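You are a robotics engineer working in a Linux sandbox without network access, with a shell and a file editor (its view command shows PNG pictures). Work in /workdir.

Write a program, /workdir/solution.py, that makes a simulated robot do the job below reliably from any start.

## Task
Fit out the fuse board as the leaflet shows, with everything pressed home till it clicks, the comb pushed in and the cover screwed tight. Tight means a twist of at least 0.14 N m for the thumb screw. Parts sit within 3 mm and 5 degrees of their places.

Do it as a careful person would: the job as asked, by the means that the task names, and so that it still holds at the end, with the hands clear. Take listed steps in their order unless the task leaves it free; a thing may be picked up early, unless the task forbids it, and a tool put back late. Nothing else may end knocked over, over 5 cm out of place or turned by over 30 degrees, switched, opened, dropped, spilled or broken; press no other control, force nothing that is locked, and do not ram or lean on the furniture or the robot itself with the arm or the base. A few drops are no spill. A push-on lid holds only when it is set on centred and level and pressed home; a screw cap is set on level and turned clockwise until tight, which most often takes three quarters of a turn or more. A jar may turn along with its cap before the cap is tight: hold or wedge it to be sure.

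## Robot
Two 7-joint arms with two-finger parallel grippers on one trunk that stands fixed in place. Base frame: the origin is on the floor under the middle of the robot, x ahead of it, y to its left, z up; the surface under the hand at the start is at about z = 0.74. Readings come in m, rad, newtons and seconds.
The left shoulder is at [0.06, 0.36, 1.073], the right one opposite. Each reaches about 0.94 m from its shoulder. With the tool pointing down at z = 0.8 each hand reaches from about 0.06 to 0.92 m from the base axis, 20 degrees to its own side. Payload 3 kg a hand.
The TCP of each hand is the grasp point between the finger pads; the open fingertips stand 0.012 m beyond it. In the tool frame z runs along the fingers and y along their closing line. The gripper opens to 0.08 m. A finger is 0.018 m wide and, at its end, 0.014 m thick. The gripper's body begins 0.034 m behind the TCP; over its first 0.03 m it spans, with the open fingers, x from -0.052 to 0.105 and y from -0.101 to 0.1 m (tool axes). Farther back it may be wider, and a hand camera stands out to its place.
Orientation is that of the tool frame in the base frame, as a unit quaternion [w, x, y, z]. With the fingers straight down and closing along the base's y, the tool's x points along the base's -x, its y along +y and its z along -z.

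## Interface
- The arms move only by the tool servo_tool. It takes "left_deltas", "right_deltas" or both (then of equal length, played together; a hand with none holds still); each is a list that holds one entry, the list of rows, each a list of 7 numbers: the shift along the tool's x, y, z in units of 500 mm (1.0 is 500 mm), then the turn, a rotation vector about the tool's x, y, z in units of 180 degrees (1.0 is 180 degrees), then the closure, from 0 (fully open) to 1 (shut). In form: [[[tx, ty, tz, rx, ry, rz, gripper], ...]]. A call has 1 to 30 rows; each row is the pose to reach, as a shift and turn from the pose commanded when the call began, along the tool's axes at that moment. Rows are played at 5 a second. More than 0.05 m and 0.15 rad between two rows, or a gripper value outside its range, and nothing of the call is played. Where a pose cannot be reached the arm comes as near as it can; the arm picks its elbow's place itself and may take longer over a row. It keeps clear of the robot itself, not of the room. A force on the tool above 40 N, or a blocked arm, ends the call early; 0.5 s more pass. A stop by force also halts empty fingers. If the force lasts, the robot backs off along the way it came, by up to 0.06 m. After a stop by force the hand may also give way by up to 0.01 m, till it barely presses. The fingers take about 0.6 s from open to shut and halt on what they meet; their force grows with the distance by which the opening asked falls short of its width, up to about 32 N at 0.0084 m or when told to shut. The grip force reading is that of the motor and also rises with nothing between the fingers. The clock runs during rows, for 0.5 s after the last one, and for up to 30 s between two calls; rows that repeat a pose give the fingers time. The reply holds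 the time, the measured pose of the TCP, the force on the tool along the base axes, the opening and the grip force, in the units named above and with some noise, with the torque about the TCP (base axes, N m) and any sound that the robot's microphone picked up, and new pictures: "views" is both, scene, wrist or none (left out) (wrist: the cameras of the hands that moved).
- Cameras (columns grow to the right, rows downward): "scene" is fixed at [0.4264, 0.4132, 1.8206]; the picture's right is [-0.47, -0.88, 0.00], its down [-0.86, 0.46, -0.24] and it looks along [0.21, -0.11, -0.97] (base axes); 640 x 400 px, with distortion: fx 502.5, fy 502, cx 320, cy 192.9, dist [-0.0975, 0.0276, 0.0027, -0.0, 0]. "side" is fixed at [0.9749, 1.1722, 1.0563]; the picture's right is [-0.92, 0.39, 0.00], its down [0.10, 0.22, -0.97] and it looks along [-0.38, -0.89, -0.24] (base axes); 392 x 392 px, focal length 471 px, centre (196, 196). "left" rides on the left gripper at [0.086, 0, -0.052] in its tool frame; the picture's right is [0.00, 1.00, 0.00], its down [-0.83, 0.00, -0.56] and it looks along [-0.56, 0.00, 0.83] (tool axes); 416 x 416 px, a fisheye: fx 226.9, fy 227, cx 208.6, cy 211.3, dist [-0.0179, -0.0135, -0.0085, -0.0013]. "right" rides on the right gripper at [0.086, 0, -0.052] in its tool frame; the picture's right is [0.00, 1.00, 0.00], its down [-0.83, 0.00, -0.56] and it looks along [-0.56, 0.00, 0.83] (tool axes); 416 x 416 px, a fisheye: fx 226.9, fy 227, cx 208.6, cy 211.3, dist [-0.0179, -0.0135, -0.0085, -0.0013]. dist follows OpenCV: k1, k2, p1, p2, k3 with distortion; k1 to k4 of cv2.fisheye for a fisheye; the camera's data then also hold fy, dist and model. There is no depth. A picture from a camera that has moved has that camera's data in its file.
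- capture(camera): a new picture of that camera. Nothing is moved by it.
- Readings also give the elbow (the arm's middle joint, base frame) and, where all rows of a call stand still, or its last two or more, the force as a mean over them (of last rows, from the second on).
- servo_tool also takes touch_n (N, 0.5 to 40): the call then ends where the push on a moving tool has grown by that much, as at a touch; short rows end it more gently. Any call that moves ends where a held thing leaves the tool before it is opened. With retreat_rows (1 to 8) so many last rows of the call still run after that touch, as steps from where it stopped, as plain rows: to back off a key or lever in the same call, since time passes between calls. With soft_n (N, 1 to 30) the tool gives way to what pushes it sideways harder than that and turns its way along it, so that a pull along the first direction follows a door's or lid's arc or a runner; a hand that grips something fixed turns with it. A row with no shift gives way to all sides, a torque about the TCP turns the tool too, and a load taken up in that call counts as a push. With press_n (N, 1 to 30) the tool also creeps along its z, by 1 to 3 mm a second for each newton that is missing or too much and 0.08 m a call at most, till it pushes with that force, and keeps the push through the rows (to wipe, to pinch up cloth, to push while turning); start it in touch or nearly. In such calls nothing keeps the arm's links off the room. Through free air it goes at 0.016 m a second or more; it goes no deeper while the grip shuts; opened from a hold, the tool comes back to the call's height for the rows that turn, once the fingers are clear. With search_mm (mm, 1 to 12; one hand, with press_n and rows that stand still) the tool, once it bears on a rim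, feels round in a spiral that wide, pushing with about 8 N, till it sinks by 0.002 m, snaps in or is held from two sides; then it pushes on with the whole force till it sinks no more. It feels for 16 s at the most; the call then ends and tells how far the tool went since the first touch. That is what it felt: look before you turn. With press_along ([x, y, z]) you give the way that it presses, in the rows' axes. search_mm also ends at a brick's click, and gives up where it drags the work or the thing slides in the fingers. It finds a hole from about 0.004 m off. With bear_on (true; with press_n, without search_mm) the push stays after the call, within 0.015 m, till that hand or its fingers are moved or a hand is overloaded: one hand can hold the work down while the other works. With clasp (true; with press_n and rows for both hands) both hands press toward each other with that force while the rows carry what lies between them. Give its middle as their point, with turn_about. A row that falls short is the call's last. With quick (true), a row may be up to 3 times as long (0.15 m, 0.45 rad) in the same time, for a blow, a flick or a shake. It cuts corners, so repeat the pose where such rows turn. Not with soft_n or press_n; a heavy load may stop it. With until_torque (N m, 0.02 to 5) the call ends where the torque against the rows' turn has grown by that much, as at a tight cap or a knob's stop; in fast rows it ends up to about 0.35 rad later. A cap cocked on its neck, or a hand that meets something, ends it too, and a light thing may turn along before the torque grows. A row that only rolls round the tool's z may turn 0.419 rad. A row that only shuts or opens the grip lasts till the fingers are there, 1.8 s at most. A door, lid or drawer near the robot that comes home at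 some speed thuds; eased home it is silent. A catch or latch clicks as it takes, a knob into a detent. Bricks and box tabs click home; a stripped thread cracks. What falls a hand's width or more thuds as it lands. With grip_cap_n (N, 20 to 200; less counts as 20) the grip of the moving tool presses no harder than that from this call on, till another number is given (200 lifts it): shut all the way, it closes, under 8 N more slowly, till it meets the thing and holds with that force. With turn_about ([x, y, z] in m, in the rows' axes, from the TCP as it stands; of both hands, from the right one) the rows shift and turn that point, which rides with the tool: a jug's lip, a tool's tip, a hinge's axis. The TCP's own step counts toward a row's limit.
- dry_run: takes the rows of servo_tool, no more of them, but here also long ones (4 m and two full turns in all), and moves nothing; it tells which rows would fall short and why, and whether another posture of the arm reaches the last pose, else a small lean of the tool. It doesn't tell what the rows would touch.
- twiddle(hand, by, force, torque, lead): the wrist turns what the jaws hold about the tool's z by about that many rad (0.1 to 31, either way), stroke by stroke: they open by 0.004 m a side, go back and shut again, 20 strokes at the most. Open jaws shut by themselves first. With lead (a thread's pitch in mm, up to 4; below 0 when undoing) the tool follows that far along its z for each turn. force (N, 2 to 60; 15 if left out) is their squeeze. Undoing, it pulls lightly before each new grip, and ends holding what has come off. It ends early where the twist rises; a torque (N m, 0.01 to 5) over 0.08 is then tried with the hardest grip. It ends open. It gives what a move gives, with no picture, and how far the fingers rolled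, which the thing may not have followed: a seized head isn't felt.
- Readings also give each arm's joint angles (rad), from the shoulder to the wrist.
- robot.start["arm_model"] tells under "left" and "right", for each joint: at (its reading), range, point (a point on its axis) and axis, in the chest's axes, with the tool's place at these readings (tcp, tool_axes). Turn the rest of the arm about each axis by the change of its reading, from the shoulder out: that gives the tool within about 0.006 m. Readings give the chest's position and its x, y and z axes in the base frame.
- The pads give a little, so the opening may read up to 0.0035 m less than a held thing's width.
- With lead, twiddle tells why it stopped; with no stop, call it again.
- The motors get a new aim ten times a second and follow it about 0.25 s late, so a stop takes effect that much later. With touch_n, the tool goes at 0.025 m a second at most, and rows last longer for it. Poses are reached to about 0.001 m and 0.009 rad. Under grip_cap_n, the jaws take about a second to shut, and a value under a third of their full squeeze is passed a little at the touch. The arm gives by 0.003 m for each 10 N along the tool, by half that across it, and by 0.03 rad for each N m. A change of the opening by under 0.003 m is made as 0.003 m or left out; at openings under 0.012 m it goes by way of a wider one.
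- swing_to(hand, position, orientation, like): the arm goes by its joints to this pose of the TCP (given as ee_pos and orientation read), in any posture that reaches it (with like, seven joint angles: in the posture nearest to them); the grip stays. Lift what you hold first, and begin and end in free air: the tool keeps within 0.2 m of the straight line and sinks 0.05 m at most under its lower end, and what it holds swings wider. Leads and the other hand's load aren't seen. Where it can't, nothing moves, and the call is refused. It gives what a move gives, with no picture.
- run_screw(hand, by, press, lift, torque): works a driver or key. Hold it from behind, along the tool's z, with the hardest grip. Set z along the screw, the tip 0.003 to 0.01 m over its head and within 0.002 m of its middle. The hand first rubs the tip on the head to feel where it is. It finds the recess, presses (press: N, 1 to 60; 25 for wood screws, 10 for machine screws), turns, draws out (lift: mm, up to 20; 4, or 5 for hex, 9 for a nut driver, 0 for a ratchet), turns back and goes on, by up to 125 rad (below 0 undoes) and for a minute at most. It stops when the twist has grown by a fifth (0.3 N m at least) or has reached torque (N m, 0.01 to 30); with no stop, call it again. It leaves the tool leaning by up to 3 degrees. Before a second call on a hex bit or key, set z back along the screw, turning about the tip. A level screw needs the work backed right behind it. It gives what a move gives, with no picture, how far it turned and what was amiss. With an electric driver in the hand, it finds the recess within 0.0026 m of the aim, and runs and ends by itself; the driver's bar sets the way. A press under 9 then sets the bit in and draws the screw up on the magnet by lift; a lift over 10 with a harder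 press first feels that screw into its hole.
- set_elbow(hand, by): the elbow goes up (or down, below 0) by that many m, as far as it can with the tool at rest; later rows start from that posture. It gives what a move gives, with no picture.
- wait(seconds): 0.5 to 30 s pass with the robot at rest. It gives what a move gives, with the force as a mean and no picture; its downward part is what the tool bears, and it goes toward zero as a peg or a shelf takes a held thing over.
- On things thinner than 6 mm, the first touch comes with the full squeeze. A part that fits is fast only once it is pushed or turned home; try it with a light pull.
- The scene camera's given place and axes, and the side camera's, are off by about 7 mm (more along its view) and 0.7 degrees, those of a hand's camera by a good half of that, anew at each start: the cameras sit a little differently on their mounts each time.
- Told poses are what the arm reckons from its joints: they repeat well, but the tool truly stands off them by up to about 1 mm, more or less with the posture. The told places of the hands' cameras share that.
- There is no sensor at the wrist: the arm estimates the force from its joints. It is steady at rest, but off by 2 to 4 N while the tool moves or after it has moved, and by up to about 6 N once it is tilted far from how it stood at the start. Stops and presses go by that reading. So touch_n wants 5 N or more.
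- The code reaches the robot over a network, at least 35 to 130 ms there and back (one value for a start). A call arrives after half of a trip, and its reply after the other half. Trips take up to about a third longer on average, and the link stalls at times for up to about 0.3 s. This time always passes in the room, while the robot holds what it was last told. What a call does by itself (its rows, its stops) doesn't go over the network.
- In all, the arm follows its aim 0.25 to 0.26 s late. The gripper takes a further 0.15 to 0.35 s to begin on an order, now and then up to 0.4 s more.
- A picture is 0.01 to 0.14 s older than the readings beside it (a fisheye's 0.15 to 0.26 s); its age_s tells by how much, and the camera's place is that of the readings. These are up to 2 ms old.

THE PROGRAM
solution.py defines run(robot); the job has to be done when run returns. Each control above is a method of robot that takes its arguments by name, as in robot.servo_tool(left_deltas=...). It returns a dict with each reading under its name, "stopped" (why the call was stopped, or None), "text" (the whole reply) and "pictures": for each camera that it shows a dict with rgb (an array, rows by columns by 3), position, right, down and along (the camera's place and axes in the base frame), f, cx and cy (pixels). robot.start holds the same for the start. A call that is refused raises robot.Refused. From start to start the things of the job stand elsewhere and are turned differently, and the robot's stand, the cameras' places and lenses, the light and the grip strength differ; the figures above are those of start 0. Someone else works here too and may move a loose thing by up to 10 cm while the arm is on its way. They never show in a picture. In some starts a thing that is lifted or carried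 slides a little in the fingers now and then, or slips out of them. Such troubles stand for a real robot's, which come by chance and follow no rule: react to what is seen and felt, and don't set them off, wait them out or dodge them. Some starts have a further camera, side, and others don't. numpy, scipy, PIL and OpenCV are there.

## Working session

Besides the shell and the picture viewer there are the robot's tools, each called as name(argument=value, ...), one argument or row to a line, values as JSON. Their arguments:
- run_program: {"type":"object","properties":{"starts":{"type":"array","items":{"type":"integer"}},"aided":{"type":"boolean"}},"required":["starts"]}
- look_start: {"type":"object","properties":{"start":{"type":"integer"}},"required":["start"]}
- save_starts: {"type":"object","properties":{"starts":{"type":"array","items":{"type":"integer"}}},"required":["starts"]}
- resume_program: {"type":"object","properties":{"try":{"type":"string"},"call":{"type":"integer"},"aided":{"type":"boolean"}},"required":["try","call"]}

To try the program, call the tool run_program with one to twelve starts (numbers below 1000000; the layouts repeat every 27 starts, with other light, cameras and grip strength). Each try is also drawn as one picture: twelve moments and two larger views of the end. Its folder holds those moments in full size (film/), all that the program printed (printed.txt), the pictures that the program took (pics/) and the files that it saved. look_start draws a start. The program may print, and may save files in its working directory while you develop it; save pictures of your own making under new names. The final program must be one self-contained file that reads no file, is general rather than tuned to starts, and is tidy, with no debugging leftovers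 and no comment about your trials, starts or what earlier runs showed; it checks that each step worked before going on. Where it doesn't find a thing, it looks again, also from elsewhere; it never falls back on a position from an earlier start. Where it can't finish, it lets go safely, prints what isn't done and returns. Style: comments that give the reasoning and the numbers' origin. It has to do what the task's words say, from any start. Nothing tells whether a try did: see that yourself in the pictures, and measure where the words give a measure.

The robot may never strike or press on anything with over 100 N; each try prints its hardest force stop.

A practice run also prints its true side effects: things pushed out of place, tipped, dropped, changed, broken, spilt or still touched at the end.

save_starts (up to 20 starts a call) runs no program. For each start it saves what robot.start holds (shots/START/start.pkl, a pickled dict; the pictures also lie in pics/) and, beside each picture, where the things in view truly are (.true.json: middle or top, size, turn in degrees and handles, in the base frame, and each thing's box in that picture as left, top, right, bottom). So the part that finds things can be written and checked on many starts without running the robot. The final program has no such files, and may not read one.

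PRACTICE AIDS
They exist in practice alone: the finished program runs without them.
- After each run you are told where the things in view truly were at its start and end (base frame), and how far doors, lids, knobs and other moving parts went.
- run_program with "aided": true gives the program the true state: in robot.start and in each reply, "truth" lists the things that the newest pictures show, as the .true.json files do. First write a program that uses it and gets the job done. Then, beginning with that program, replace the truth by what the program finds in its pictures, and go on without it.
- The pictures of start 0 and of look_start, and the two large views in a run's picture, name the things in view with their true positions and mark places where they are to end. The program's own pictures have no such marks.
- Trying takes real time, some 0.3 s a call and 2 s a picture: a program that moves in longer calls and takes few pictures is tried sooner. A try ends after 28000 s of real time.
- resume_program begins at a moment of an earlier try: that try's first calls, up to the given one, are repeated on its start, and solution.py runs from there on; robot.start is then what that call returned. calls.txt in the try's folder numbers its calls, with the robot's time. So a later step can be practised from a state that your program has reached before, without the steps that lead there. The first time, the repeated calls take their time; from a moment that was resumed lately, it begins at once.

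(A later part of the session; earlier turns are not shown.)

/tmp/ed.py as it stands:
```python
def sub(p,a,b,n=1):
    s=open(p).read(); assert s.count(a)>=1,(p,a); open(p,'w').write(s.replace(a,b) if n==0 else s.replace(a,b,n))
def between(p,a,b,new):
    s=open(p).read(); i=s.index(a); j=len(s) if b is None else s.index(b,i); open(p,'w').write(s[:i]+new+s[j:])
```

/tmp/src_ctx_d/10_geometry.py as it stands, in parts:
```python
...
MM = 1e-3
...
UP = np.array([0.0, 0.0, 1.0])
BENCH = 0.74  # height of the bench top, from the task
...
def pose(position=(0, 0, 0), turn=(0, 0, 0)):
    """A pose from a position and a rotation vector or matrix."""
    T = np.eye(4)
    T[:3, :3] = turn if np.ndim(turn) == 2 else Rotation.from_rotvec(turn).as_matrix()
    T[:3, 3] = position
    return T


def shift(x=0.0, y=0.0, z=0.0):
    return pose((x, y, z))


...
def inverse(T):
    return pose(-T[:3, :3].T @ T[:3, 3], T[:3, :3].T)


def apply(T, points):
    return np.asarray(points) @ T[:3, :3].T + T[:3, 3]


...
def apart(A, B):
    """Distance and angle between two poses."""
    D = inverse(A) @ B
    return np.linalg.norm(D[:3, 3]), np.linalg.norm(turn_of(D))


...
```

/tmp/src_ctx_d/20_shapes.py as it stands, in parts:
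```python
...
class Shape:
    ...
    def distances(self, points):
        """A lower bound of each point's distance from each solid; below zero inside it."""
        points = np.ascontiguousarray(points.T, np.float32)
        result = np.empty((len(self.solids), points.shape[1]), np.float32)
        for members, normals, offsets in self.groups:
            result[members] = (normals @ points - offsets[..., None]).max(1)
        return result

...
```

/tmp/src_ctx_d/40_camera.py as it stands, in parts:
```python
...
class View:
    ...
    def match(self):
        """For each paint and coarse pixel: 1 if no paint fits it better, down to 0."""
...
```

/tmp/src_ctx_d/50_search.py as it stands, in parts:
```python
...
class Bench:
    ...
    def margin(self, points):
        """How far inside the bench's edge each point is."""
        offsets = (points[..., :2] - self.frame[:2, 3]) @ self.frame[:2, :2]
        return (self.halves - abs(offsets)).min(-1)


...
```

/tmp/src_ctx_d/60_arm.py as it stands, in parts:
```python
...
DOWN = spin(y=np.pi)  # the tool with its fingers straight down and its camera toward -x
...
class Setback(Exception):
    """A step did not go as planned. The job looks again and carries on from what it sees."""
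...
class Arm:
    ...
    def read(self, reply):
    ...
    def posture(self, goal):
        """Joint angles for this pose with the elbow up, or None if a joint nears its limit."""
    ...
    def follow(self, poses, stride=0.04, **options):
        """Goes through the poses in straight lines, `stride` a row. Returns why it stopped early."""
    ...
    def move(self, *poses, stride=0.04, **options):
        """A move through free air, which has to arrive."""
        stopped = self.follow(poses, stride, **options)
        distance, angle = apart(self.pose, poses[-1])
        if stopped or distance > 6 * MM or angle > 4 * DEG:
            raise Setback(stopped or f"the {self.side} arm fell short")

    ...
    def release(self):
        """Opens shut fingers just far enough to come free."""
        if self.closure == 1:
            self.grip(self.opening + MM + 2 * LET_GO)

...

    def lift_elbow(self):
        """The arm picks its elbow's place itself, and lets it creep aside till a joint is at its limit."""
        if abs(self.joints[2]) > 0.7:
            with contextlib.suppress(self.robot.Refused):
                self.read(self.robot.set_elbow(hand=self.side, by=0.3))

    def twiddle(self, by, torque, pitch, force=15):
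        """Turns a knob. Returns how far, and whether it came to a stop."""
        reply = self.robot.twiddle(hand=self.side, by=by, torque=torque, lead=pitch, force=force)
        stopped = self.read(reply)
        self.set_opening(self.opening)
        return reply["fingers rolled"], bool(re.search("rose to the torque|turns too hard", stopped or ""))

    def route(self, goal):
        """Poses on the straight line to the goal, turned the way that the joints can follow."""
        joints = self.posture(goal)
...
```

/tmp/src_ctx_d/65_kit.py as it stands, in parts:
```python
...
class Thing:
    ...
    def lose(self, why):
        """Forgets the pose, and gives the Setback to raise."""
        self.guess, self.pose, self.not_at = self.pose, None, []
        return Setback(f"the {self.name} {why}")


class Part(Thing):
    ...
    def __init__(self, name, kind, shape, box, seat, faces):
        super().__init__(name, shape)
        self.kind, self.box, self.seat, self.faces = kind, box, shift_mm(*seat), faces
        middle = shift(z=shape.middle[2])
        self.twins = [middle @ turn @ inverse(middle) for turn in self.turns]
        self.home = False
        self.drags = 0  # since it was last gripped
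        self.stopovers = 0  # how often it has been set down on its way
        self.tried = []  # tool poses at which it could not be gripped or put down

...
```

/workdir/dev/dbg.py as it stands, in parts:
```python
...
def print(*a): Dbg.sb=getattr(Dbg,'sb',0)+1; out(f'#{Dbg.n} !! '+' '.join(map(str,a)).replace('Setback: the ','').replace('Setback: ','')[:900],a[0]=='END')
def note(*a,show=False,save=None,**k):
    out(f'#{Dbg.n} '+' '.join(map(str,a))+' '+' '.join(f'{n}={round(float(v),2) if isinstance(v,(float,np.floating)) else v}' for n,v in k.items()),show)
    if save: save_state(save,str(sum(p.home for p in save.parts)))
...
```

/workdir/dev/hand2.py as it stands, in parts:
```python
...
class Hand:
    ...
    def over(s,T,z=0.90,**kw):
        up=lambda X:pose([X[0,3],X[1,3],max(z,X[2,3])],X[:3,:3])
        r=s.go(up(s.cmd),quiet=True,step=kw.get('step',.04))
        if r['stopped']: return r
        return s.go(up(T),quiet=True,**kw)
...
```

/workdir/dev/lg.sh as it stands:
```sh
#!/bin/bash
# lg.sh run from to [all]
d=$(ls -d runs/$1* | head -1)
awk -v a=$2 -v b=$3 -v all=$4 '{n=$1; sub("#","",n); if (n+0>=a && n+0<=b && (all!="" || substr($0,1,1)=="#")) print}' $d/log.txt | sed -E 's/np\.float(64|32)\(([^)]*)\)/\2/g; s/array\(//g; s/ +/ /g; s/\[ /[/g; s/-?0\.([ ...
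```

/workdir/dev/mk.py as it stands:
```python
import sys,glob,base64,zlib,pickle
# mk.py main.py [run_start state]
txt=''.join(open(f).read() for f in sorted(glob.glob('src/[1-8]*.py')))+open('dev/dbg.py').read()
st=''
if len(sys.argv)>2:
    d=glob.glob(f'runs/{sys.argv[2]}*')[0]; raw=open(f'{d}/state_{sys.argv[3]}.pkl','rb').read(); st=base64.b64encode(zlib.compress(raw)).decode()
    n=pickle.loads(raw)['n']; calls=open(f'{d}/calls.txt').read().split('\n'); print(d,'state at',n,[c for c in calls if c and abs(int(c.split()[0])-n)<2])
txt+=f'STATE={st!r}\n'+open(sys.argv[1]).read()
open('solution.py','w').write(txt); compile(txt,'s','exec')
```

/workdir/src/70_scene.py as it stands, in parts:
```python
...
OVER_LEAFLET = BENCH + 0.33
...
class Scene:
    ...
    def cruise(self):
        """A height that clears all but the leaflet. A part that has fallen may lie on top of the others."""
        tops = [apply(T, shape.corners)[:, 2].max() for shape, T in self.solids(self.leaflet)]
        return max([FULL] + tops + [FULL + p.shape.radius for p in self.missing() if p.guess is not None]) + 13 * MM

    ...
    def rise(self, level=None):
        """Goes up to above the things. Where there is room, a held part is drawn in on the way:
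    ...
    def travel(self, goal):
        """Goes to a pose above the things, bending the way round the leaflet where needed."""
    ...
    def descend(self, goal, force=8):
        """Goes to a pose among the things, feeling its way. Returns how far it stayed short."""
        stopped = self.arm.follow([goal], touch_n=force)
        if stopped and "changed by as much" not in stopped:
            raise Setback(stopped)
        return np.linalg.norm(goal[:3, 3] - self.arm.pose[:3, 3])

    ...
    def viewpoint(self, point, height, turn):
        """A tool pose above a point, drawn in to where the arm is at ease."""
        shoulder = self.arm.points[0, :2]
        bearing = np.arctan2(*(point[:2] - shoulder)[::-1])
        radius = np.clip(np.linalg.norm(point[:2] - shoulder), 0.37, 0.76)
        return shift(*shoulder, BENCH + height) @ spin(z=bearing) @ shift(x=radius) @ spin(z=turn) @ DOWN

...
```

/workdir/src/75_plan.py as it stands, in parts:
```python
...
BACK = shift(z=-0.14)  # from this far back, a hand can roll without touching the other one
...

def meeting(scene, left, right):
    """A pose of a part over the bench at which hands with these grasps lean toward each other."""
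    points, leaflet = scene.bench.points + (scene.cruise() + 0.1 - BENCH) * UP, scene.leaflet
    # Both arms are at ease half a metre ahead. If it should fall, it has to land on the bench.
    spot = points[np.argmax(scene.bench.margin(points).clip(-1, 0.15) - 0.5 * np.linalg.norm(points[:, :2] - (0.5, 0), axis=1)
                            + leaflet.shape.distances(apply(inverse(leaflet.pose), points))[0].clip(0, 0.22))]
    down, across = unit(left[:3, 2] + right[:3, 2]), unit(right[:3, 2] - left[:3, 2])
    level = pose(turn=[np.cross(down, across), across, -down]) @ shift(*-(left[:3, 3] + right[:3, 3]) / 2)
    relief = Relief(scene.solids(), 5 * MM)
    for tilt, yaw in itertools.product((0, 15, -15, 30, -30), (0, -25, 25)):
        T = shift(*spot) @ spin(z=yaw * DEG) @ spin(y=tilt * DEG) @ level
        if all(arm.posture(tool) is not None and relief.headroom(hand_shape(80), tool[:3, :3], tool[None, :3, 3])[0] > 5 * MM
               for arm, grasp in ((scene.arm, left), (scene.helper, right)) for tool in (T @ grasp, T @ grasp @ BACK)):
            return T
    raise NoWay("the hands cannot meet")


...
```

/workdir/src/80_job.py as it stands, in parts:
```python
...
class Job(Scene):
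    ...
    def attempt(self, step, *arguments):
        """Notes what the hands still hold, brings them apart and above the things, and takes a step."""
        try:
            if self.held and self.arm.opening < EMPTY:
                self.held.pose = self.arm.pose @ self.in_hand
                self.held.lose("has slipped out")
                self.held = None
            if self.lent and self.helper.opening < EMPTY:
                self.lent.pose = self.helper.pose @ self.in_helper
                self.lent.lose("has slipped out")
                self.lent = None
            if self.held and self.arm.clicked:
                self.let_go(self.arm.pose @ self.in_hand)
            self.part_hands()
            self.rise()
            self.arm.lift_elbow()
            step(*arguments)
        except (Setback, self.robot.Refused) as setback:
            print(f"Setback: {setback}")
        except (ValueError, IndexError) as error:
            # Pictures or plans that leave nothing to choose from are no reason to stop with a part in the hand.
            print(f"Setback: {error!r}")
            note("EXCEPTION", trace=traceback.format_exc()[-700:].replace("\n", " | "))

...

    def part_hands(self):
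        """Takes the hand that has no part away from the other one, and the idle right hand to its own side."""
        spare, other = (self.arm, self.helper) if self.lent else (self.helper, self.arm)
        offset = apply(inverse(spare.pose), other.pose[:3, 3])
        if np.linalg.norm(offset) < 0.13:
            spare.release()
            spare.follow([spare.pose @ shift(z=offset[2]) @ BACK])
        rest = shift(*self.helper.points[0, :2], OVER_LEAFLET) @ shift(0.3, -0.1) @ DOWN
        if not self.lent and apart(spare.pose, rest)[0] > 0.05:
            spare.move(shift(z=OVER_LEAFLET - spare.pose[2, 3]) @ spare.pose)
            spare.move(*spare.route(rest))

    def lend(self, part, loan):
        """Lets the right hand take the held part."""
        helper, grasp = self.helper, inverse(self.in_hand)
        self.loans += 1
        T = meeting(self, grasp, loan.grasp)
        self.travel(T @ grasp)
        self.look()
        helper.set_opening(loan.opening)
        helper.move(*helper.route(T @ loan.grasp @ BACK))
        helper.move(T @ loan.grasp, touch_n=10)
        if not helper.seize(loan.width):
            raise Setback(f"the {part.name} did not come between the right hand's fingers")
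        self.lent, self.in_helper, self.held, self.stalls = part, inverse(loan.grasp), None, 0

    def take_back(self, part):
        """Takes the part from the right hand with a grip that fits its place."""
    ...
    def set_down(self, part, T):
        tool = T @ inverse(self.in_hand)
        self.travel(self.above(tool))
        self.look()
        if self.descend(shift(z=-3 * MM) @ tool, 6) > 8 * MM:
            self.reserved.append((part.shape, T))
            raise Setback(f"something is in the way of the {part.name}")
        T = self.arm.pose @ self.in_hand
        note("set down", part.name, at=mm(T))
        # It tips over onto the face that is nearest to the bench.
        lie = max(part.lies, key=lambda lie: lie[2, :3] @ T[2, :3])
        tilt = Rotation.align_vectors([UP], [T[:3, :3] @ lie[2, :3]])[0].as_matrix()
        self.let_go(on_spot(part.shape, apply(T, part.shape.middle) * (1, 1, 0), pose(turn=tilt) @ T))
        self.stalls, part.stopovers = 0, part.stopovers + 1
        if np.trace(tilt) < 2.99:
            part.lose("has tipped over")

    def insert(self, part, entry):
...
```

```bash
cd /workdir; W=200 dev/lg.sh 039_start17 131 163 all | grep  " l t"; echo; grep -n -m1 " l t.* j\[ *-\?2\.[0-9]" runs/039_start22/log.txt | cut -c1-100;  python - <<'EOF'
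import re
for d in ('039_start22','039_start16','036_start9'):
    L=[l for l in open(f'/workdir/runs/{d}/log.txt') if re.match(r'\s+\d+ \w+ l t',l) or 'loan' in l or 'take back' in l]
    for i,l in enumerate(L):
        m=re.search(r' j\[([^\]]*)\]',l)
        if m and abs(float(m[1].split()[0]))>1.5:
            print(d); print(''.join(re.sub(r' +',' ',x)[:120].rstrip()+'\n' for x in L[i-6:i+3])); break
EOF
```

```text
 132 servo l t314 touch_n=8 p[654. 107.4 786.6] f[0.3 0.7 -0.2] o36.0 j[0.4 -0.3 -1.4] 
 133 servo l t316 p[654. 107.5 786.7] f[0.3 0.7 -0.1] o23.1 j[0.4 -0.3 -1.4] 
 134 servo l t318 p[654.9 107.7 889.9] f[-0.4 0.3 -1. ] o23.1 j[0.6 -0.2 -1.4] 
 135 servo l t326 p[475.2 53.6 923.8] f[0.8 0.7 -1.5] o23.1 j[1.4 1. -2.3] 
 140 servo l t339 p[475.2 53.2 923.4] f[0.1 0.2 -0.7] o29.1 j[1.4 1. -2.3] 
 141 servo l t340 p[474.7 135.3 966.1] f[0.6 -0.9 -0.4] o29.1 j[1.6 0.9 -2.2] 
 142 set_e l t342 by=0.3 p[475.2 134.7 966.3] f[-0.3 -1.2 -0.3] o29.1 j[1.6 1.3 -2.4] ['left hand out of reach, approached as far as the arm can: row 1']
 143 servo l t348 p[478. 135.7 1024.8] f[1.2 -0.1 -1.1] o26.1 j[2.2 0.7 -1.8] 
 146 servo l t356 touch_n=10 p[477.8 85.1 975.8] f[-0.1 1.8 -0.1] o26.1 j[2. 1.1 -2.1] 
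 148 servo l t359 touch_n=10 p[478.3 56. 946.6] f[0.2 0.8 0.1] o26.1 j[2. 1.4 -2.2] 
 150 servo l t361 touch_n=10 p[477.8 35.8 928.2] f[0 1.5 0 ] o26.1 j[2. 1.5 -2.2] 
 151 servo l t362 p[477.8 35.7 928.2] f[0.3 1.4 -0.1] o11.1 j[2. 1.5 -2.2] 
 156 set_e l t372 by=0.3 p[477.7 35.8 927.8] f[0.3 0.8 0 ] o11.1 j[2.3 1.5 -2.2] ['left hand out of reach, approached as far as the arm can: row 1']
 157 servo l t377 p[640.8 117.5 881.9] f[-0.5 0.1 0.2] o11.1 j[2.3 1.5 -0.7] 
 158 servo l t380 p[730 163.7 855.5] f[0.3 0.2 -1.4] o11.1 j[2.1 1.2 0.6] 
 160 servo l t385 touch_n=8 p[731.8 163.1 768.5] f[0 0.3 1.8] o11.1 j[2.2 1.3 0.6] 
 162 servo l t388 touch_n=8 p[731.1 162.7 768.4] f[0.2 0.5 4.1] o11.1 j[2.2 1.3 0.6] 
 163 servo l t389 touch_n=6 p[731.4 162.8 766.5] f[0.4 -0.1 3.3] o11.1 j[2.2 1.3 0.6] ['row 2 : TOUCH;']

195:   138 set_e l t331 by=0.3 p[ 477.7  135.2 1018.9] f[ 0.9  0.5 -0.8] o17.2 j[ 2.4  0.9 -1.9] ['l
039_start22
 127 servo l t302 touch_n=8 p[504.1 145.5 831. ] f[ 0. 1.8 -0.1] o26.0 j[ 0.6 -0.4 -1.2]
 128 servo l t303 p[504.2 145.6 831. ] f[0.3 2. 0.7] o11.2 j[ 0.6 -0.4 -1.2]
 129 servo l t304 p[504. 146.1 863. ] f[ 0.9 2.1 -1.5] o11.2 j[ 0.7 -0.3 -1.3]
#129 loan hold=(4.2, array([-34.5, 0. , 7.5, 127.3, 0. , 127.3]), 26)
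 130 servo l t312 p[478.1 42.2 925.6] f[ 1.7 1.5 -1.2] o11.2 j[ 1.4 0.8 -1.9]
 136 servo l t328 p[477.9 42.1 925.5] f[ 1.5 1.9 -0.4] o17.2 j[ 1.4 0.8 -1.9]
 137 servo l t330 p[ 477.3 135.6 1018.4] f[1.3 1.9 0.4] o17.2 j[ 2. 0.6 -1.7]
 138 set_e l t331 by=0.3 p[ 477.7 135.2 1018.9] f[ 0.9 0.5 -0.8] o17.2 j[ 2.4 0.9 -1.9] ['left hand out of reach, approa
#138 take back hold=(3.5, array([ 0. , 0. , 21.5, 180. , 0. , -0. ]), 26)

039_start16
 60 servo l t144 touch_n=8 p[646.4 263.3 763.2] f[0.1 0.9 0.1] o30.1 j[ 0.5 -0.5 -2. ]
 61 servo l t145 p[646.3 263.3 763.2] f[-0.1 0.9 0.1] o23.2 j[ 0.5 -0.5 -2. ]
 62 servo l t147 p[646.5 263.5 859.7] f[-0.2 1.1 -0.6] o23.2 j[ 0.7 -0.4 -2. ]
#62 loan hold=(1.7, array([-34.5, 0. , 7.5, 127.3, 0. , 127.3]), 26)
 63 servo l t155 p[477.2 46.5 921.6] f[-0.5 -0.9 -0.3] o23.2 j[ 1.3 0.7 -1.6]
 69 servo l t172 p[477.2 46.4 921.6] f[-1.6 -0.3 1.4] o29.1 j[ 1.3 0.7 -1.6]
 70 servo l t173 p[ 500.7 137.3 1008.7] f[-0.6 -0.7 -0.5] o29.1 j[ 1.7 0.6 -1.6]
 71 set_e l t174 by=0.3 p[ 500.5 136.7 1010. ] f[-0.8 -0.4 0.7] o29.1 j[ 1.8 0.9 -1.8] ['left hand out of reach, approac
#71 take back hold=(1.0, array([ 0. , 0. , 18.5, 180. , 0. , -0. ]), 26)

036_start9
 119 servo l t252 p[367.4 119.8 855.7] f[-1. 1.8 0.9] o23.0 j[ 0.9 -0. 1.2]
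 120 set_e l t253 by=0.3 p[367.4 119.8 855.6] f[-0.9 1.8 0.7] o23.0 j[ 0.9 -0. 1.2] ['left hand out of reach, approached
#120 loan hold=(3.0, array([ 34.5, 0. , 7.5, 100. , -0. , -149.7]), 26)
 121 servo l t260 p[439. 71.3 899.7] f[-1.3 2.8 1.1] o23.0 j[ 1.1 0.5 -0.8]
 122 servo l t264 p[481.6 41.3 925.9] f[-2.4 5.1 0.4] o23.0 j[ 1.3 0.3 -1.8]
 128 servo l t280 p[481.4 41.3 926.1] f[-3.2 4.2 1.3] o28.9 j[ 1.3 0.3 -1.8]
 129 servo l t281 p[ 505.7 133.9 1014.3] f[-1.5 4.5 -1.1] o28.9 j[ 1.6 0.3 -1.7]
 130 set_e l t283 by=0.3 p[ 505.9 132.9 1014.5] f[-3.5 3.7 1.5] o28.9 j[ 1.8 0.9 -2.2] ['left hand out of reach, approac
#130 take back hold=(2.0, array([ 0. , 0. , 18.5, 180. , 0. , -0. ]), 26)
```

```bash
cd /workdir; cat > /tmp/a4.py <<'EOF'
exec(open('/tmp/ed.py').read())
A='src/60_arm.py'; J='src/80_job.py'; P='src/75_plan.py'
between(A,'    def lift_elbow(self):','    def twiddle(','''    def lift_elbow(self):
        self.read(self.robot.set_elbow(hand=self.side, by=0.3))

    def swing(self, goal):
        """Goes to a pose in wide open air by the joints, into the posture with the elbow up."""
        route, quaternion = self.route(goal), Rotation.from_matrix(goal[:3, :3]).as_quat()
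        try:
            self.read(self.robot.swing_to(hand=self.side, position=goal[:3, 3].tolist(),
                                          orientation=np.roll(quaternion, 1).tolist(), like=self.posture(goal).tolist()))
        except self.robot.Refused:
            note("SWING REFUSED", why=traceback.format_exc()[-200:].replace("\\n", " "))
            self.move(*route)

''')
sub(J,'''            self.part_hands()
            self.rise()
            self.arm.lift_elbow()
''','''            self.part_hands()
            self.rise()
            if not self.lent:
                # The job can go on from awkward postures too.
                with contextlib.suppress(Setback, self.robot.Refused):
                    self.park_helper()
                    self.untwist()
''')
between(J,'    def part_hands(self):','    def lend(','''    def part_hands(self):
        """Takes the hand that has no part away from the other one."""
        spare, other = (self.arm, self.helper) if self.lent else (self.helper, self.arm)
        offset = apply(inverse(spare.pose), other.pose[:3, 3])
        if np.linalg.norm(offset) < 0.13:
            spare.release()
            spare.follow([spare.pose @ shift(z=offset[2]) @ BACK])

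    def park_helper(self):
        """The idle right hand waits on its own side."""
        helper = self.helper
        rest = shift(*helper.points[0, :2], OVER_LEAFLET) @ shift(0.3, -0.1) @ DOWN
        if apart(helper.pose, rest)[0] > 0.05:
            helper.follow([shift(z=OVER_LEAFLET - helper.pose[2, 3]) @ helper.pose])
            helper.swing(rest)

    def untwist(self):
        """The arm picks its elbow's place itself, and lets it creep aside till a joint is at its limit.
        With the upper arm upright, as in a handover, the shoulder may even flip over."""
        if 0.7 < abs(self.arm.joints[2]) < 1.3:
            self.arm.lift_elbow()
        if abs(self.arm.joints[2]) > 1.3 and self.bench:
            goal = self.viewpoint(open_spot(self), 0.22, 0)
            self.travel(goal)
            self.arm.swing(goal)

''')
between(P,'def meeting(','    down, across =','''def open_spot(scene):
    """A point over the bench with room all round. Both arms are at ease half a metre ahead, and
    what falls from there has to land on the bench."""
    points, leaflet = scene.bench.points + (scene.cruise() + 0.1 - BENCH) * UP, scene.leaflet
    return points[np.argmax(scene.bench.margin(points).clip(-1, 0.15) - 0.5 * np.linalg.norm(points[:, :2] - (0.5, 0), axis=1)
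                            + leaflet.shape.distances(apply(inverse(leaflet.pose), points))[0].clip(0, 0.22))]


def meeting(scene, left, right):
    """A pose of a part over the bench at which hands with these grasps lean toward each other."""
    spot = open_spot(scene)
''')
sub(J,'''        if self.descend(shift(z=-3 * MM) @ tool, 6) > 8 * MM:
            self.reserved.append((part.shape, T))
            raise Setback(f"something is in the way of the {part.name}")
''','''        early = self.descend(shift(z=-3 * MM) @ tool, 6) > 8 * MM
        if early and not part.balked:
            part.balked = True
            self.reserved.append((part.shape, T))
            raise Setback(f"something is in the way of the {part.name}")
''')
sub(J,'''        self.stalls, part.stopovers = 0, part.stopovers + 1
        if np.trace(tilt) < 2.99:
            part.lose("has tipped over")
''','''        self.stalls, part.stopovers, part.balked = 0, part.stopovers + 1, False
        # If it is early in two places, the part hangs lower in the fingers than it seems.
        if early or np.trace(tilt) < 2.99:
            part.lose("may have tipped over")
''')
sub('src/65_kit.py','''        self.tried = []  #''','''        self.balked = False  # it has met something on its way down to the bench
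        self.tried = []  #''')
EOF
python /tmp/a4.py; W=200 dev/lg.sh 039_start17 324 400 all | grep -v "newest\|set_e" | cut -c1-130 | head -60
```

```text
 324 servo l t838 touch_n=6 p[799.5 251.5 799. ] f[0.1 0.6 -1.4] o9.9 j[2.3 1.1 -2.4] ['row 1 : TOUCH;']
#324 lowered proud=15.74 entry=[0 0 33.5 180 0 0 ] at=[0.4 0.3 49.2 179.6 -0.2 0.1]
#325 hold left entry plate gain=0.79 e0.62 [-1.1 0.1 -0.3 -0.2 -3.4 0.2]
 326 servo l t856 press_n=8 search_mm=2.5 p[799. 247.5 797.5] f[-0.1 1.2 6.4] o9.9 j[2.2 1.1 -2.4] ['the left tool went since the 
 327 servo l t858 p[798.9 247.4 797.7] f[3.3 2.2 6.8] o9.9 j[2.2 1.1 -2.4] 
#327 felt proud=14.44 at=[4.2 2.1 47.9 -179.9 -2. 0 ]
#327 !! left entry plate did not go in
 328 servo l t859 p[797.7 247.6 862.4] f[0 1.6 -2.2] o9.9 j[2.2 1.1 -2.4] 
 330 servo l t866 p[740.3 259.8 893.4] f[1.1 1.4 -0.4] o9.9 j[2.4 1.4 -3.2] 
 331 servo l t868 p[719.9 271.6 900.7] f[0.2 0.2 -1.1] o9.9 j[2.2 0.8 -2.8] 
#332 hold left entry plate gain=0.75 e0.66 [0.2 0 0.4 0.1 -0.1 0 ]
 333 servo l t872 p[671.9 280.1 900.3] f[0.7 0.7 -1.4] o9.9 j[2.1 1. -1.6] 
 334 servo l t874 p[666.4 279.9 900 ] f[0.8 0.2 -2. ] o9.9 j[2. 0.9 -1.4] 
#335 hold left entry plate gain=0.58 e0.61 [-0.2 0.1 0 0 -0.4 0.2]
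 336 servo l t879 p[661. 223.4 899.3] f[-0.5 0.3 -1.7] o9.9 j[2. 1.1 0.2] 
 337 servo l t880 p[659. 218.7 900.3] f[0.3 -1. -0.6] o9.9 j[1.9 1. 0.4] 
#338 hold left entry plate gain=0.64 e0.54 [-0.2 -0.4 0 0 0 -0.4]
#338 review right entry plate m1.17
#338 review blue breaker 6 m1.42
#338 review comb m1.13
#338 review blanking plug 11 m1.31
 340 servo l t889 p[582.9 251.7 877. ] f[0.6 1.4 -1.2] o9.9 j[2.4 0.9 -1.9] 
 341 servo l t892 p[544.9 268.6 866.6] f[0.8 0.4 -0.8] o9.9 j[2.4 0.6 -2.6] 
#342 hold left entry plate gain=0.72 e0.59 [0 0 0.6 0 0 0.2]
 343 servo l t897 touch_n=6 p[544.8 269.1 773. ] f[0.6 1.8 -0.9] o9.9 j[2.5 0.9 -2.9] ['row 3 : TOUCH;']
#343 !! something is in the way of the left entry plate
 344 servo l t900 p[544.9 268.8 866. ] f[-0.4 0.5 -2.1] o9.9 j[2.2 0.7 -2.7] 
 346 servo l t905 p[564. 293.1 869.5] f[0.4 1. -0.8] o9.9 j[2.1 0.9 -1.1] 
 347 servo l t910 p[579.7 313.3 865.4] f[-0.3 0.6 -0.8] o9.9 j[1.9 1.1 0.2] 
#348 hold left entry plate gain=0.62 e0.57 [-0.3 -0.1 0 -0.1 -0.2 -0.1]
 349 servo l t915 touch_n=6 p[579.8 313.4 772.7] f[-4.1 -0.9 8.3] o9.9 j[2.2 1.3 0.1] ['row 3 : TOUCH;']
#349 !! something is in the way of the left entry plate
 350 servo l t917 p[580.1 313.9 865.9] f[-0.6 1. -0.6] o9.9 j[1.9 1.1 0.2] 
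 352 servo l t924 p[589. 394.8 866.9] f[-0.7 0.6 -1.2] o9.9 j[2.6 0.1 0.7] 
 353 servo l t925 p[590 404.2 865.7] f[-0.2 -0.3 -1.4] o9.9 j[2.5 0.1 0.7] 
#354 hold left entry plate gain=0.57 e0.57 [-0.4 0 -0.2 0 -0.1 0 ]
 355 servo l t930 touch_n=6 p[590.4 403.5 772.6] f[-1.5 0.7 0.7] o9.9 j[2.7 0.5 0.4] ['row 3 : TOUCH;']
#355 !! something is in the way of the left entry plate
 356 servo l t932 p[621.3 371.5 865.9] f[-0.1 0.9 -1.9] o9.9 j[2.3 0.5 0.5] 
 358 servo l t940 p[694.2 421.3 866.5] f[-0.3 -0.2 -0.5] o9.9 j[1.9 1.7 -2.3] 
 359 servo l t943 p[735. 448.3 866.5] f[0.2 0 -0.4] o9.9 j[2. 1.2 -3. ] 
#360 hold left entry plate gain=0.8 e0.56 [-0.3 0 0.1 0 -0.2 0.1]
 361 servo l t949 touch_n=6 p[734.6 448.4 772. ] f[0.2 1.5 -0.9] o9.9 j[2.1 1.2 -3. ] ['row 4 : TOUCH;']
#361 !! something is in the way of the left entry plate
 362 servo l t951 p[735. 448.6 866.3] f[-1.2 0.6 -1.6] o9.9 j[2. 1.1 -3. ] 
 364 servo l t958 p[750.1 432.5 868.9] f[-0.4 0.4 -1.4] o9.9 j[1.8 1.8 -3.3] 
 365 servo l t960 p[754.8 427.8 866.2] f[-0.3 1.4 -0.6] o9.9 j[1.7 1.4 -3. ] 
#366 hold left entry plate gain=0.79 e0.74 [0.5 -0.1 2.7 0.1 0 -0.1]
 367 servo l t966 touch_n=6 p[754.5 428. 772.3] f[-1.1 1.4 -1. ] o9.9 j[1.8 1.5 -3. ] ['row 3 : TOUCH;']
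#367 !! something is in the way of the left entry plate
 368 servo l t968 p[754.9 429.1 866. ] f[0.9 1. -2.3] o9.9 j[1.7 1.4 -3. ] 
 370 servo l t974 p[774.1 397. 869. ] f[-0.6 -1. -0.7] o9.9 j[2.3 1.7 -2.2] 
 371 servo l t976 p[780.8 388.5 866. ] f[0 1.5 -1.2] o9.9 j[2.2 1.2 -1.5] 
#372 hold left entry plate gain=0.37 e0.56 [-0.1 0.2 0.2 0.1 -0.1 0.3]
 373 servo l t982 touch_n=6 p[780.2 387.4 772. ] f[-0.9 0.9 -0.6] o9.9 j[2.3 1.3 -1.5] ['row 3 : TOUCH;']
#373 !! something is in the way of the left entry plate
 374 servo l t984 p[779. 387.7 866.7] f[0.5 0.6 -2. ] o9.9 j[2.1 1.2 -1.5] 
 376 servo l t990 p[721.1 501. 866.1] f[-0.7 0.2 -1. ] o9.9 j[2.2 1.5 -0.5] 
 377 servo l t992 p[710.1 523.5 866.5] f[-0.9 0.3 -0.6] o9.9 j[2. 1.1 0 ] 
#378 hold left entry plate gain=0.42 e0.55 [-0.3 0.1 0 -0.2 0 0.2]
```

```bash
cd /workdir; python dev/mk.py dev/m6.py
```

```text
(no output)
```

run_program(
  starts=[17,19],
)

```text
start 17: the program ran to its end; ended at 737 s after 316 calls; force stops 0; side effects: none; picture: runs/040_start17/film.png
truly, at the start (base frame, m): fuse board box middle [0.707, 0.241, 0.771], turned -124.0 degrees; comb busbar middle [0.534, 0.318, 0.748], turned -139.0 degrees; cable entry plate middle [0.537, 0.393, 0.753], turned -109.0 degrees; cable entry plate middle [0.631, 0.402, 0.753], turned -117.0 degrees; fuse board cover middle [0.95, 0.461, 0.763], turned -137.0 degrees; red main switch middle [0.592, -0.037, 0.778], turned -151.0 degrees; blue residual current switch middle [0.587, 0.075, 0.778], turned -144.0 degrees; yellow twenty-five amp breaker middle [0.41, 0.079, 0.778], turned -153.0 degrees; blue twenty amp breaker middle [0.508, 0.183, 0.778], turned -136.0 degrees; grey sixteen amp breaker middle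 [0.379, 0.018, 0.778], turned -160.0 degrees; grey sixteen amp breaker middle [0.486, 0.137, 0.778], turned -141.0 degrees; red ten amp breaker middle [0.466, 0.1, 0.778], turned -131.0 degrees; green six amp breaker middle [0.506, -0.061, 0.778], turned -154.0 degrees; blue neutral bar middle [0.469, 0.334, 0.752], turned -143.0 degrees; green earth bar middle [0.292, 0.12, 0.752], turned -103.0 degrees; blanking plug middle [0.69, 0.48, 0.748], turned -124.0 degrees
truly, at the end (base frame, m): fuse board box middle [0.709, 0.245, 0.771], turned -124.0 degrees; comb busbar middle [0.534, 0.318, 0.748], turned -139.0 degrees; cable entry plate middle [0.759, 0.151, 0.761], turned -124.0 degrees; cable entry plate middle [0.814, 0.234, 0.761], turned 56.0 degrees; fuse board cover middle [0.95, 0.461, 0.763], turned -137.0 degrees; red main switch middle [0.592, -0.037, 0.778], turned -151.0 degrees; blue residual current switch middle [0.587, 0.075, 0.778], turned -144.0 degrees; yellow twenty-five amp breaker middle [0.437, 0.031, 0.778], turned 45.0 degrees; blue twenty amp breaker middle [0.508, 0.183, 0.778], turned -136.0 degrees; grey sixteen amp breaker middle [0.379, 0.018, 0.778], turned -160.0 degrees; grey sixteen amp breaker middle [0.517, 0.23, 0.778], turned 45.0 degrees; red ten amp breaker middle [0.528, 0.051, 0.778], turned 45.0 degrees; green six amp breaker middle [0.506, -0.061, 0.778], turned -154.0 degrees; blue neutral bar middle [0.792, 0.251, 0.756], turned 56.0 degrees; green earth bar middle [0.734, 0.165, 0.756], turned 56.0 degrees; blanking plug middle [0.69, 0.48, 0.748], turned -124.0 degrees
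#316 !! END cut OK real 741 setbacks 5

start 19: the program ran to its end; ended at 1009 s after 392 calls; force stops 0; side effects: none; picture: runs/040_start19/film.png
truly, at the start (base frame, m): fuse board box middle [0.692, 0.251, 0.771], turned -139.0 degrees; comb busbar middle [0.507, 0.322, 0.748], turned -134.0 degrees; cable entry plate middle [0.63, 0.446, 0.753], turned -117.0 degrees; cable entry plate middle [0.635, 0.379, 0.753], turned -130.0 degrees; fuse board cover middle [0.935, 0.485, 0.763], turned -129.0 degrees; red main switch middle [0.512, 0.021, 0.778], turned -123.0 degrees; blue residual current switch middle [0.586, 0.077, 0.778], turned -127.0 degrees; yellow twenty-five amp breaker middle [0.419, 0.071, 0.778], turned -121.0 degrees; blue twenty amp breaker middle [0.504, 0.186, 0.778], turned -117.0 degrees; grey sixteen amp breaker middle [0.357, 0.041, 0.778], turned -165.0 degrees; grey sixteen amp breaker middle [0.461, 0.148, 0.778], turned -140.0 degrees; red ten amp breaker middle [0.448, 0.109, 0.778], turned -135.0 degrees; green six amp breaker middle [0.504, -0.098, 0.778], turned -162.0 degrees; blue neutral bar middle [0.421, 0.218, 0.752], turned -133.0 degrees; green earth bar middle [0.332, 0.14, 0.752], turned -175.0 degrees; blanking plug middle [0.695, 0.479, 0.748], turned -125.0 degrees
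truly, at the end (base frame, m): fuse board box middle [0.682, 0.264, 0.771], turned -142.0 degrees; comb busbar middle [0.507, 0.322, 0.748], turned -134.0 degrees; cable entry plate middle [0.7, 0.16, 0.761], turned 38.0 degrees; cable entry plate middle [0.779, 0.221, 0.761], turned -142.0 degrees; fuse board cover middle [0.935, 0.485, 0.763], turned -129.0 degrees; red main switch middle [0.502, 0.001, 0.778], turned 45.0 degrees; blue residual current switch middle [0.743, 0.502, 0.778], turned 45.0 degrees; yellow twenty-five amp breaker middle [0.419, 0.071, 0.778], turned -121.0 degrees; blue twenty amp breaker middle [0.502, 0.231, 0.778], turned 45.0 degrees; grey sixteen amp breaker middle [0.357, 0.041, 0.778], turned -165.0 degrees; grey sixteen amp breaker middle [0.442, -0.01, 0.778], turned 45.0 degrees; red ten amp breaker middle [0.448, 0.109, 0.778], turned -135.0 degrees; green six amp breaker middle [0.504, -0.098, 0.778], turned -162.0 degrees; blue neutral bar middle [0.763, 0.244, 0.756], turned 38.0 degrees; green earth bar middle [0.681, 0.18, 0.756], turned -142.0 degrees; blanking plug middle [0.695, 0.479, 0.748], turned -125.0 degrees
#392 !! END cut OK real 1014 setbacks 7
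```

```bash
cd /workdir && ls runs | tail -12 && grep -c "" runs/040_*/log.txt && grep -n "SWING REFUSED\|EXCEPTION\|swing" runs/040_*/log.txt | cut -c1-220 | head -40; wc -l src/*.py
```

```text
038_start41
038_start42
039_start16
039_start17
039_start18
039_start19
039_start20
039_start21
039_start22
039_start23
040_start17
040_start19
runs/040_start17/log.txt:465
runs/040_start19/log.txt:554
runs/040_start17/log.txt:3:   2 swing r t4 position=[0.360072, -0.45998799999999995, 1.07] orientation=[6.123233995736766e-17, 0.0, 1.0, 0.0] like=[-0.32204426002222564, -0.7528161123330644, -2.955757847386097e-05, 2.748
runs/040_start17/log.txt:237:   170 swing r t382 position=[0.360072, -0.45998799999999995, 1.07] orientation=[6.123233995736766e-17, 0.0, 1.0, 0.0] like=[-0.32204426002222564, -0.7528161123330644, -2.955757847386097e-05,
runs/040_start17/log.txt:361:   254 swing r t604 position=[0.360072, -0.45998799999999995, 1.07] orientation=[6.123233995736766e-17, 0.0, 1.0, 0.0] like=[-0.32204426002222564, -0.7528161123330644, -2.955757847386097e-05,
runs/040_start19/log.txt:3:   2 swing r t4 position=[0.360272, -0.45998799999999995, 1.07] orientation=[6.123233995736766e-17, 0.0, 1.0, 0.0] like=[-0.3221315584476533, -0.752679210431747, -4.025369867680112e-05, 2.74800
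runs/040_start19/log.txt:122:   97 swing r t225 position=[0.360272, -0.45998799999999995, 1.07] orientation=[6.123233995736766e-17, 0.0, 1.0, 0.0] like=[-0.3221315584476533, -0.752679210431747, -4.025369867680112e-05, 2.
runs/040_start19/log.txt:125:   100 swing l t233 position=[0.4521293950364966, 0.05056799630218378, 0.96] orientation=[5.784613582770432e-17, 0.32793845400970373, 0.9446990898596894, -2.008043890101576e-17] like=[0.66849
runs/040_start19/log.txt:284:   210 swing r t511 position=[0.360272, -0.45998799999999995, 1.07] orientation=[6.123233995736766e-17, 0.0, 1.0, 0.0] like=[-0.3221315584476533, -0.752679210431747, -4.025369867680112e-05, 2
runs/040_start19/log.txt:525:   377 swing r t984 position=[0.360272, -0.45998799999999995, 1.07] orientation=[6.123233995736766e-17, 0.0, 1.0, 0.0] like=[-0.3221315584476533, -0.752679210431747, -4.025369867680112e-05, 2
    67 src/10_geometry.py
   230 src/20_shapes.py
   119 src/30_parts.py
   221 src/40_camera.py
   340 src/50_search.py
   182 src/60_arm.py
   228 src/65_kit.py
   372 src/70_scene.py
   314 src/75_plan.py
   593 src/80_job.py
  2666 total
```

```bash
cd /workdir && cat dev/m6.py && cat dev/final.py && cat dev/lg.sh dev/ev.sh
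```

```text
def setup(job):
    global STEPS; STEPS=40
    def tighten(screw): note('skip tighten')
    if SKIP: job.tighten=tighten
    seed=int(abs(np.array(job.robot.start['left_ee_pos'])@[1e4,1e5,1e6]))+SALT
    rng=np.random.default_rng(seed)
    todo=set(rng.permutation(list(GROUP))[:COUNT].tolist()); note('GROUP',sorted(todo))
    job.last=max(todo) if CUT else 99
    early={k for k in sorted(todo) if rng.uniform()<EARLY}
    arm=job.arm; follow=arm.follow; step=job.step
    def stepping(part):
        if job.parts.index(part)>job.last: raise KeyboardInterrupt
        step(part)
    job.step=stepping
    def dropping(poses,*a,**k):
        part=job.held
        if part and job.parts.index(part) in todo and len(poses)>3:
            lifting=poses[-1][2,3]-arm.pose[2,3]>0.05 and np.linalg.norm((poses[-1]-arm.pose)[:2,3])<0.16 and apart(poses[-1],arm.pose)[1]<0.01
            if lifting and job.parts.index(part) not in early: return follow(poses,*a,**k)
            todo.discard(job.parts.index(part))
            share=rng.uniform(0.5,1.1) if lifting else rng.uniform(0.15,1.3)
            way=list(poses[:int(len(poses)*min(share,1))]) or [arm.pose]
            servo=job.robot.servo_tool
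            def opening(left_deltas):
                rows=left_deltas[0]
                if len(rows)<20 or rows[-1]==rows[-2]:
                    rows=rows+[list(rows[-1])]
                    for row in rows[-3:]: row[6]=max(0,1-(arm.opening+0.012)/0.08)
                return servo(left_deltas=[rows])
            job.robot.servo_tool=opening
            try: follow(way)
            finally: del job.robot.servo_tool
            note('DROP',part.name,'lift' if lifting else 'carry',box=mm(inverse(job.box.pose)@arm.pose@job.in_hand)[:3].round())
            arm.grip(0); raise Setback('dropped')
        return follow(poses,*a,**k)
    arm.follow=dropping
SKIP=True; EARLY=0.3
GROUP=range(0,4); COUNT=4; CUT=True; SALT=1
import glob,re,ast
txt=''.join(open(f).read() for f in sorted(glob.glob('/workdir/src/[1-8]*.py')))
txt=''.join(l for l in txt.splitlines(True) if not re.match(r'\s*(note|snap|keep)\(',l))
compile(txt,'s','exec'); open('/workdir/solution.py','w').write(txt); print(len(txt.splitlines()),'lines; longest',max(map(len,txt.splitlines())))
#!/bin/bash
# lg.sh run from to [all]
d=$(ls -d runs/$1* | head -1)
awk -v a=$2 -v b=$3 -v all=$4 '{n=$1; sub("#","",n); if (n+0>=a && n+0<=b && (all!="" || substr($0,1,1)=="#")) print}' $d/log.txt | sed -E 's/np\.float(64|32)\(([^)]*)\)/\2/g; s/array\(//g; s/ +/ /g; s/\[ /[/g; s/-?0\.([] ,])/0\1/g; s/merit=/m/; s/edges=/e/; s/moved=//' | cut -c1-${W:-170}
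#!/bin/bash
# ev.sh run from to : events only
W=400 dev/lg.sh $1 $2 $3 | grep -v -E "newest|twist|lent m|touch tool|confirm|measure|review |STATE|found [a-z]+ |^#[0-9]+ hold |HOME|gripped|pressed clicked=True|lowered proud=-?[01]\." | python3 -c "
import sys,re
for l in sys.stdin:
    l=l.strip()
    if ' seek ' in l:
        f=re.findall(r'\((-?[\d.]+), \[([^\]]*)\]',l); b=max(f,key=lambda x:float(x[0])) if f else ('','')
        l=l.split('found=')[0]+' '.join(x[0] for x in f)+' ['+b[1]+']'
    l=re.sub(r'(\d)\.\d\b(?=[ ,\]])',r'\1',l) if 'seek' not in l else re.sub(r'(\d\d)\.\d\b',r'\1',l)
    l=re.sub(r'(\d)\. ',r'\1 ',l).replace(' ,',',').replace(', ',' ').replace('blanking ','').replace('breaker','brk').replace('hold=','').replace(' None)',')')
    print(l[:${W:-120}])
"
```

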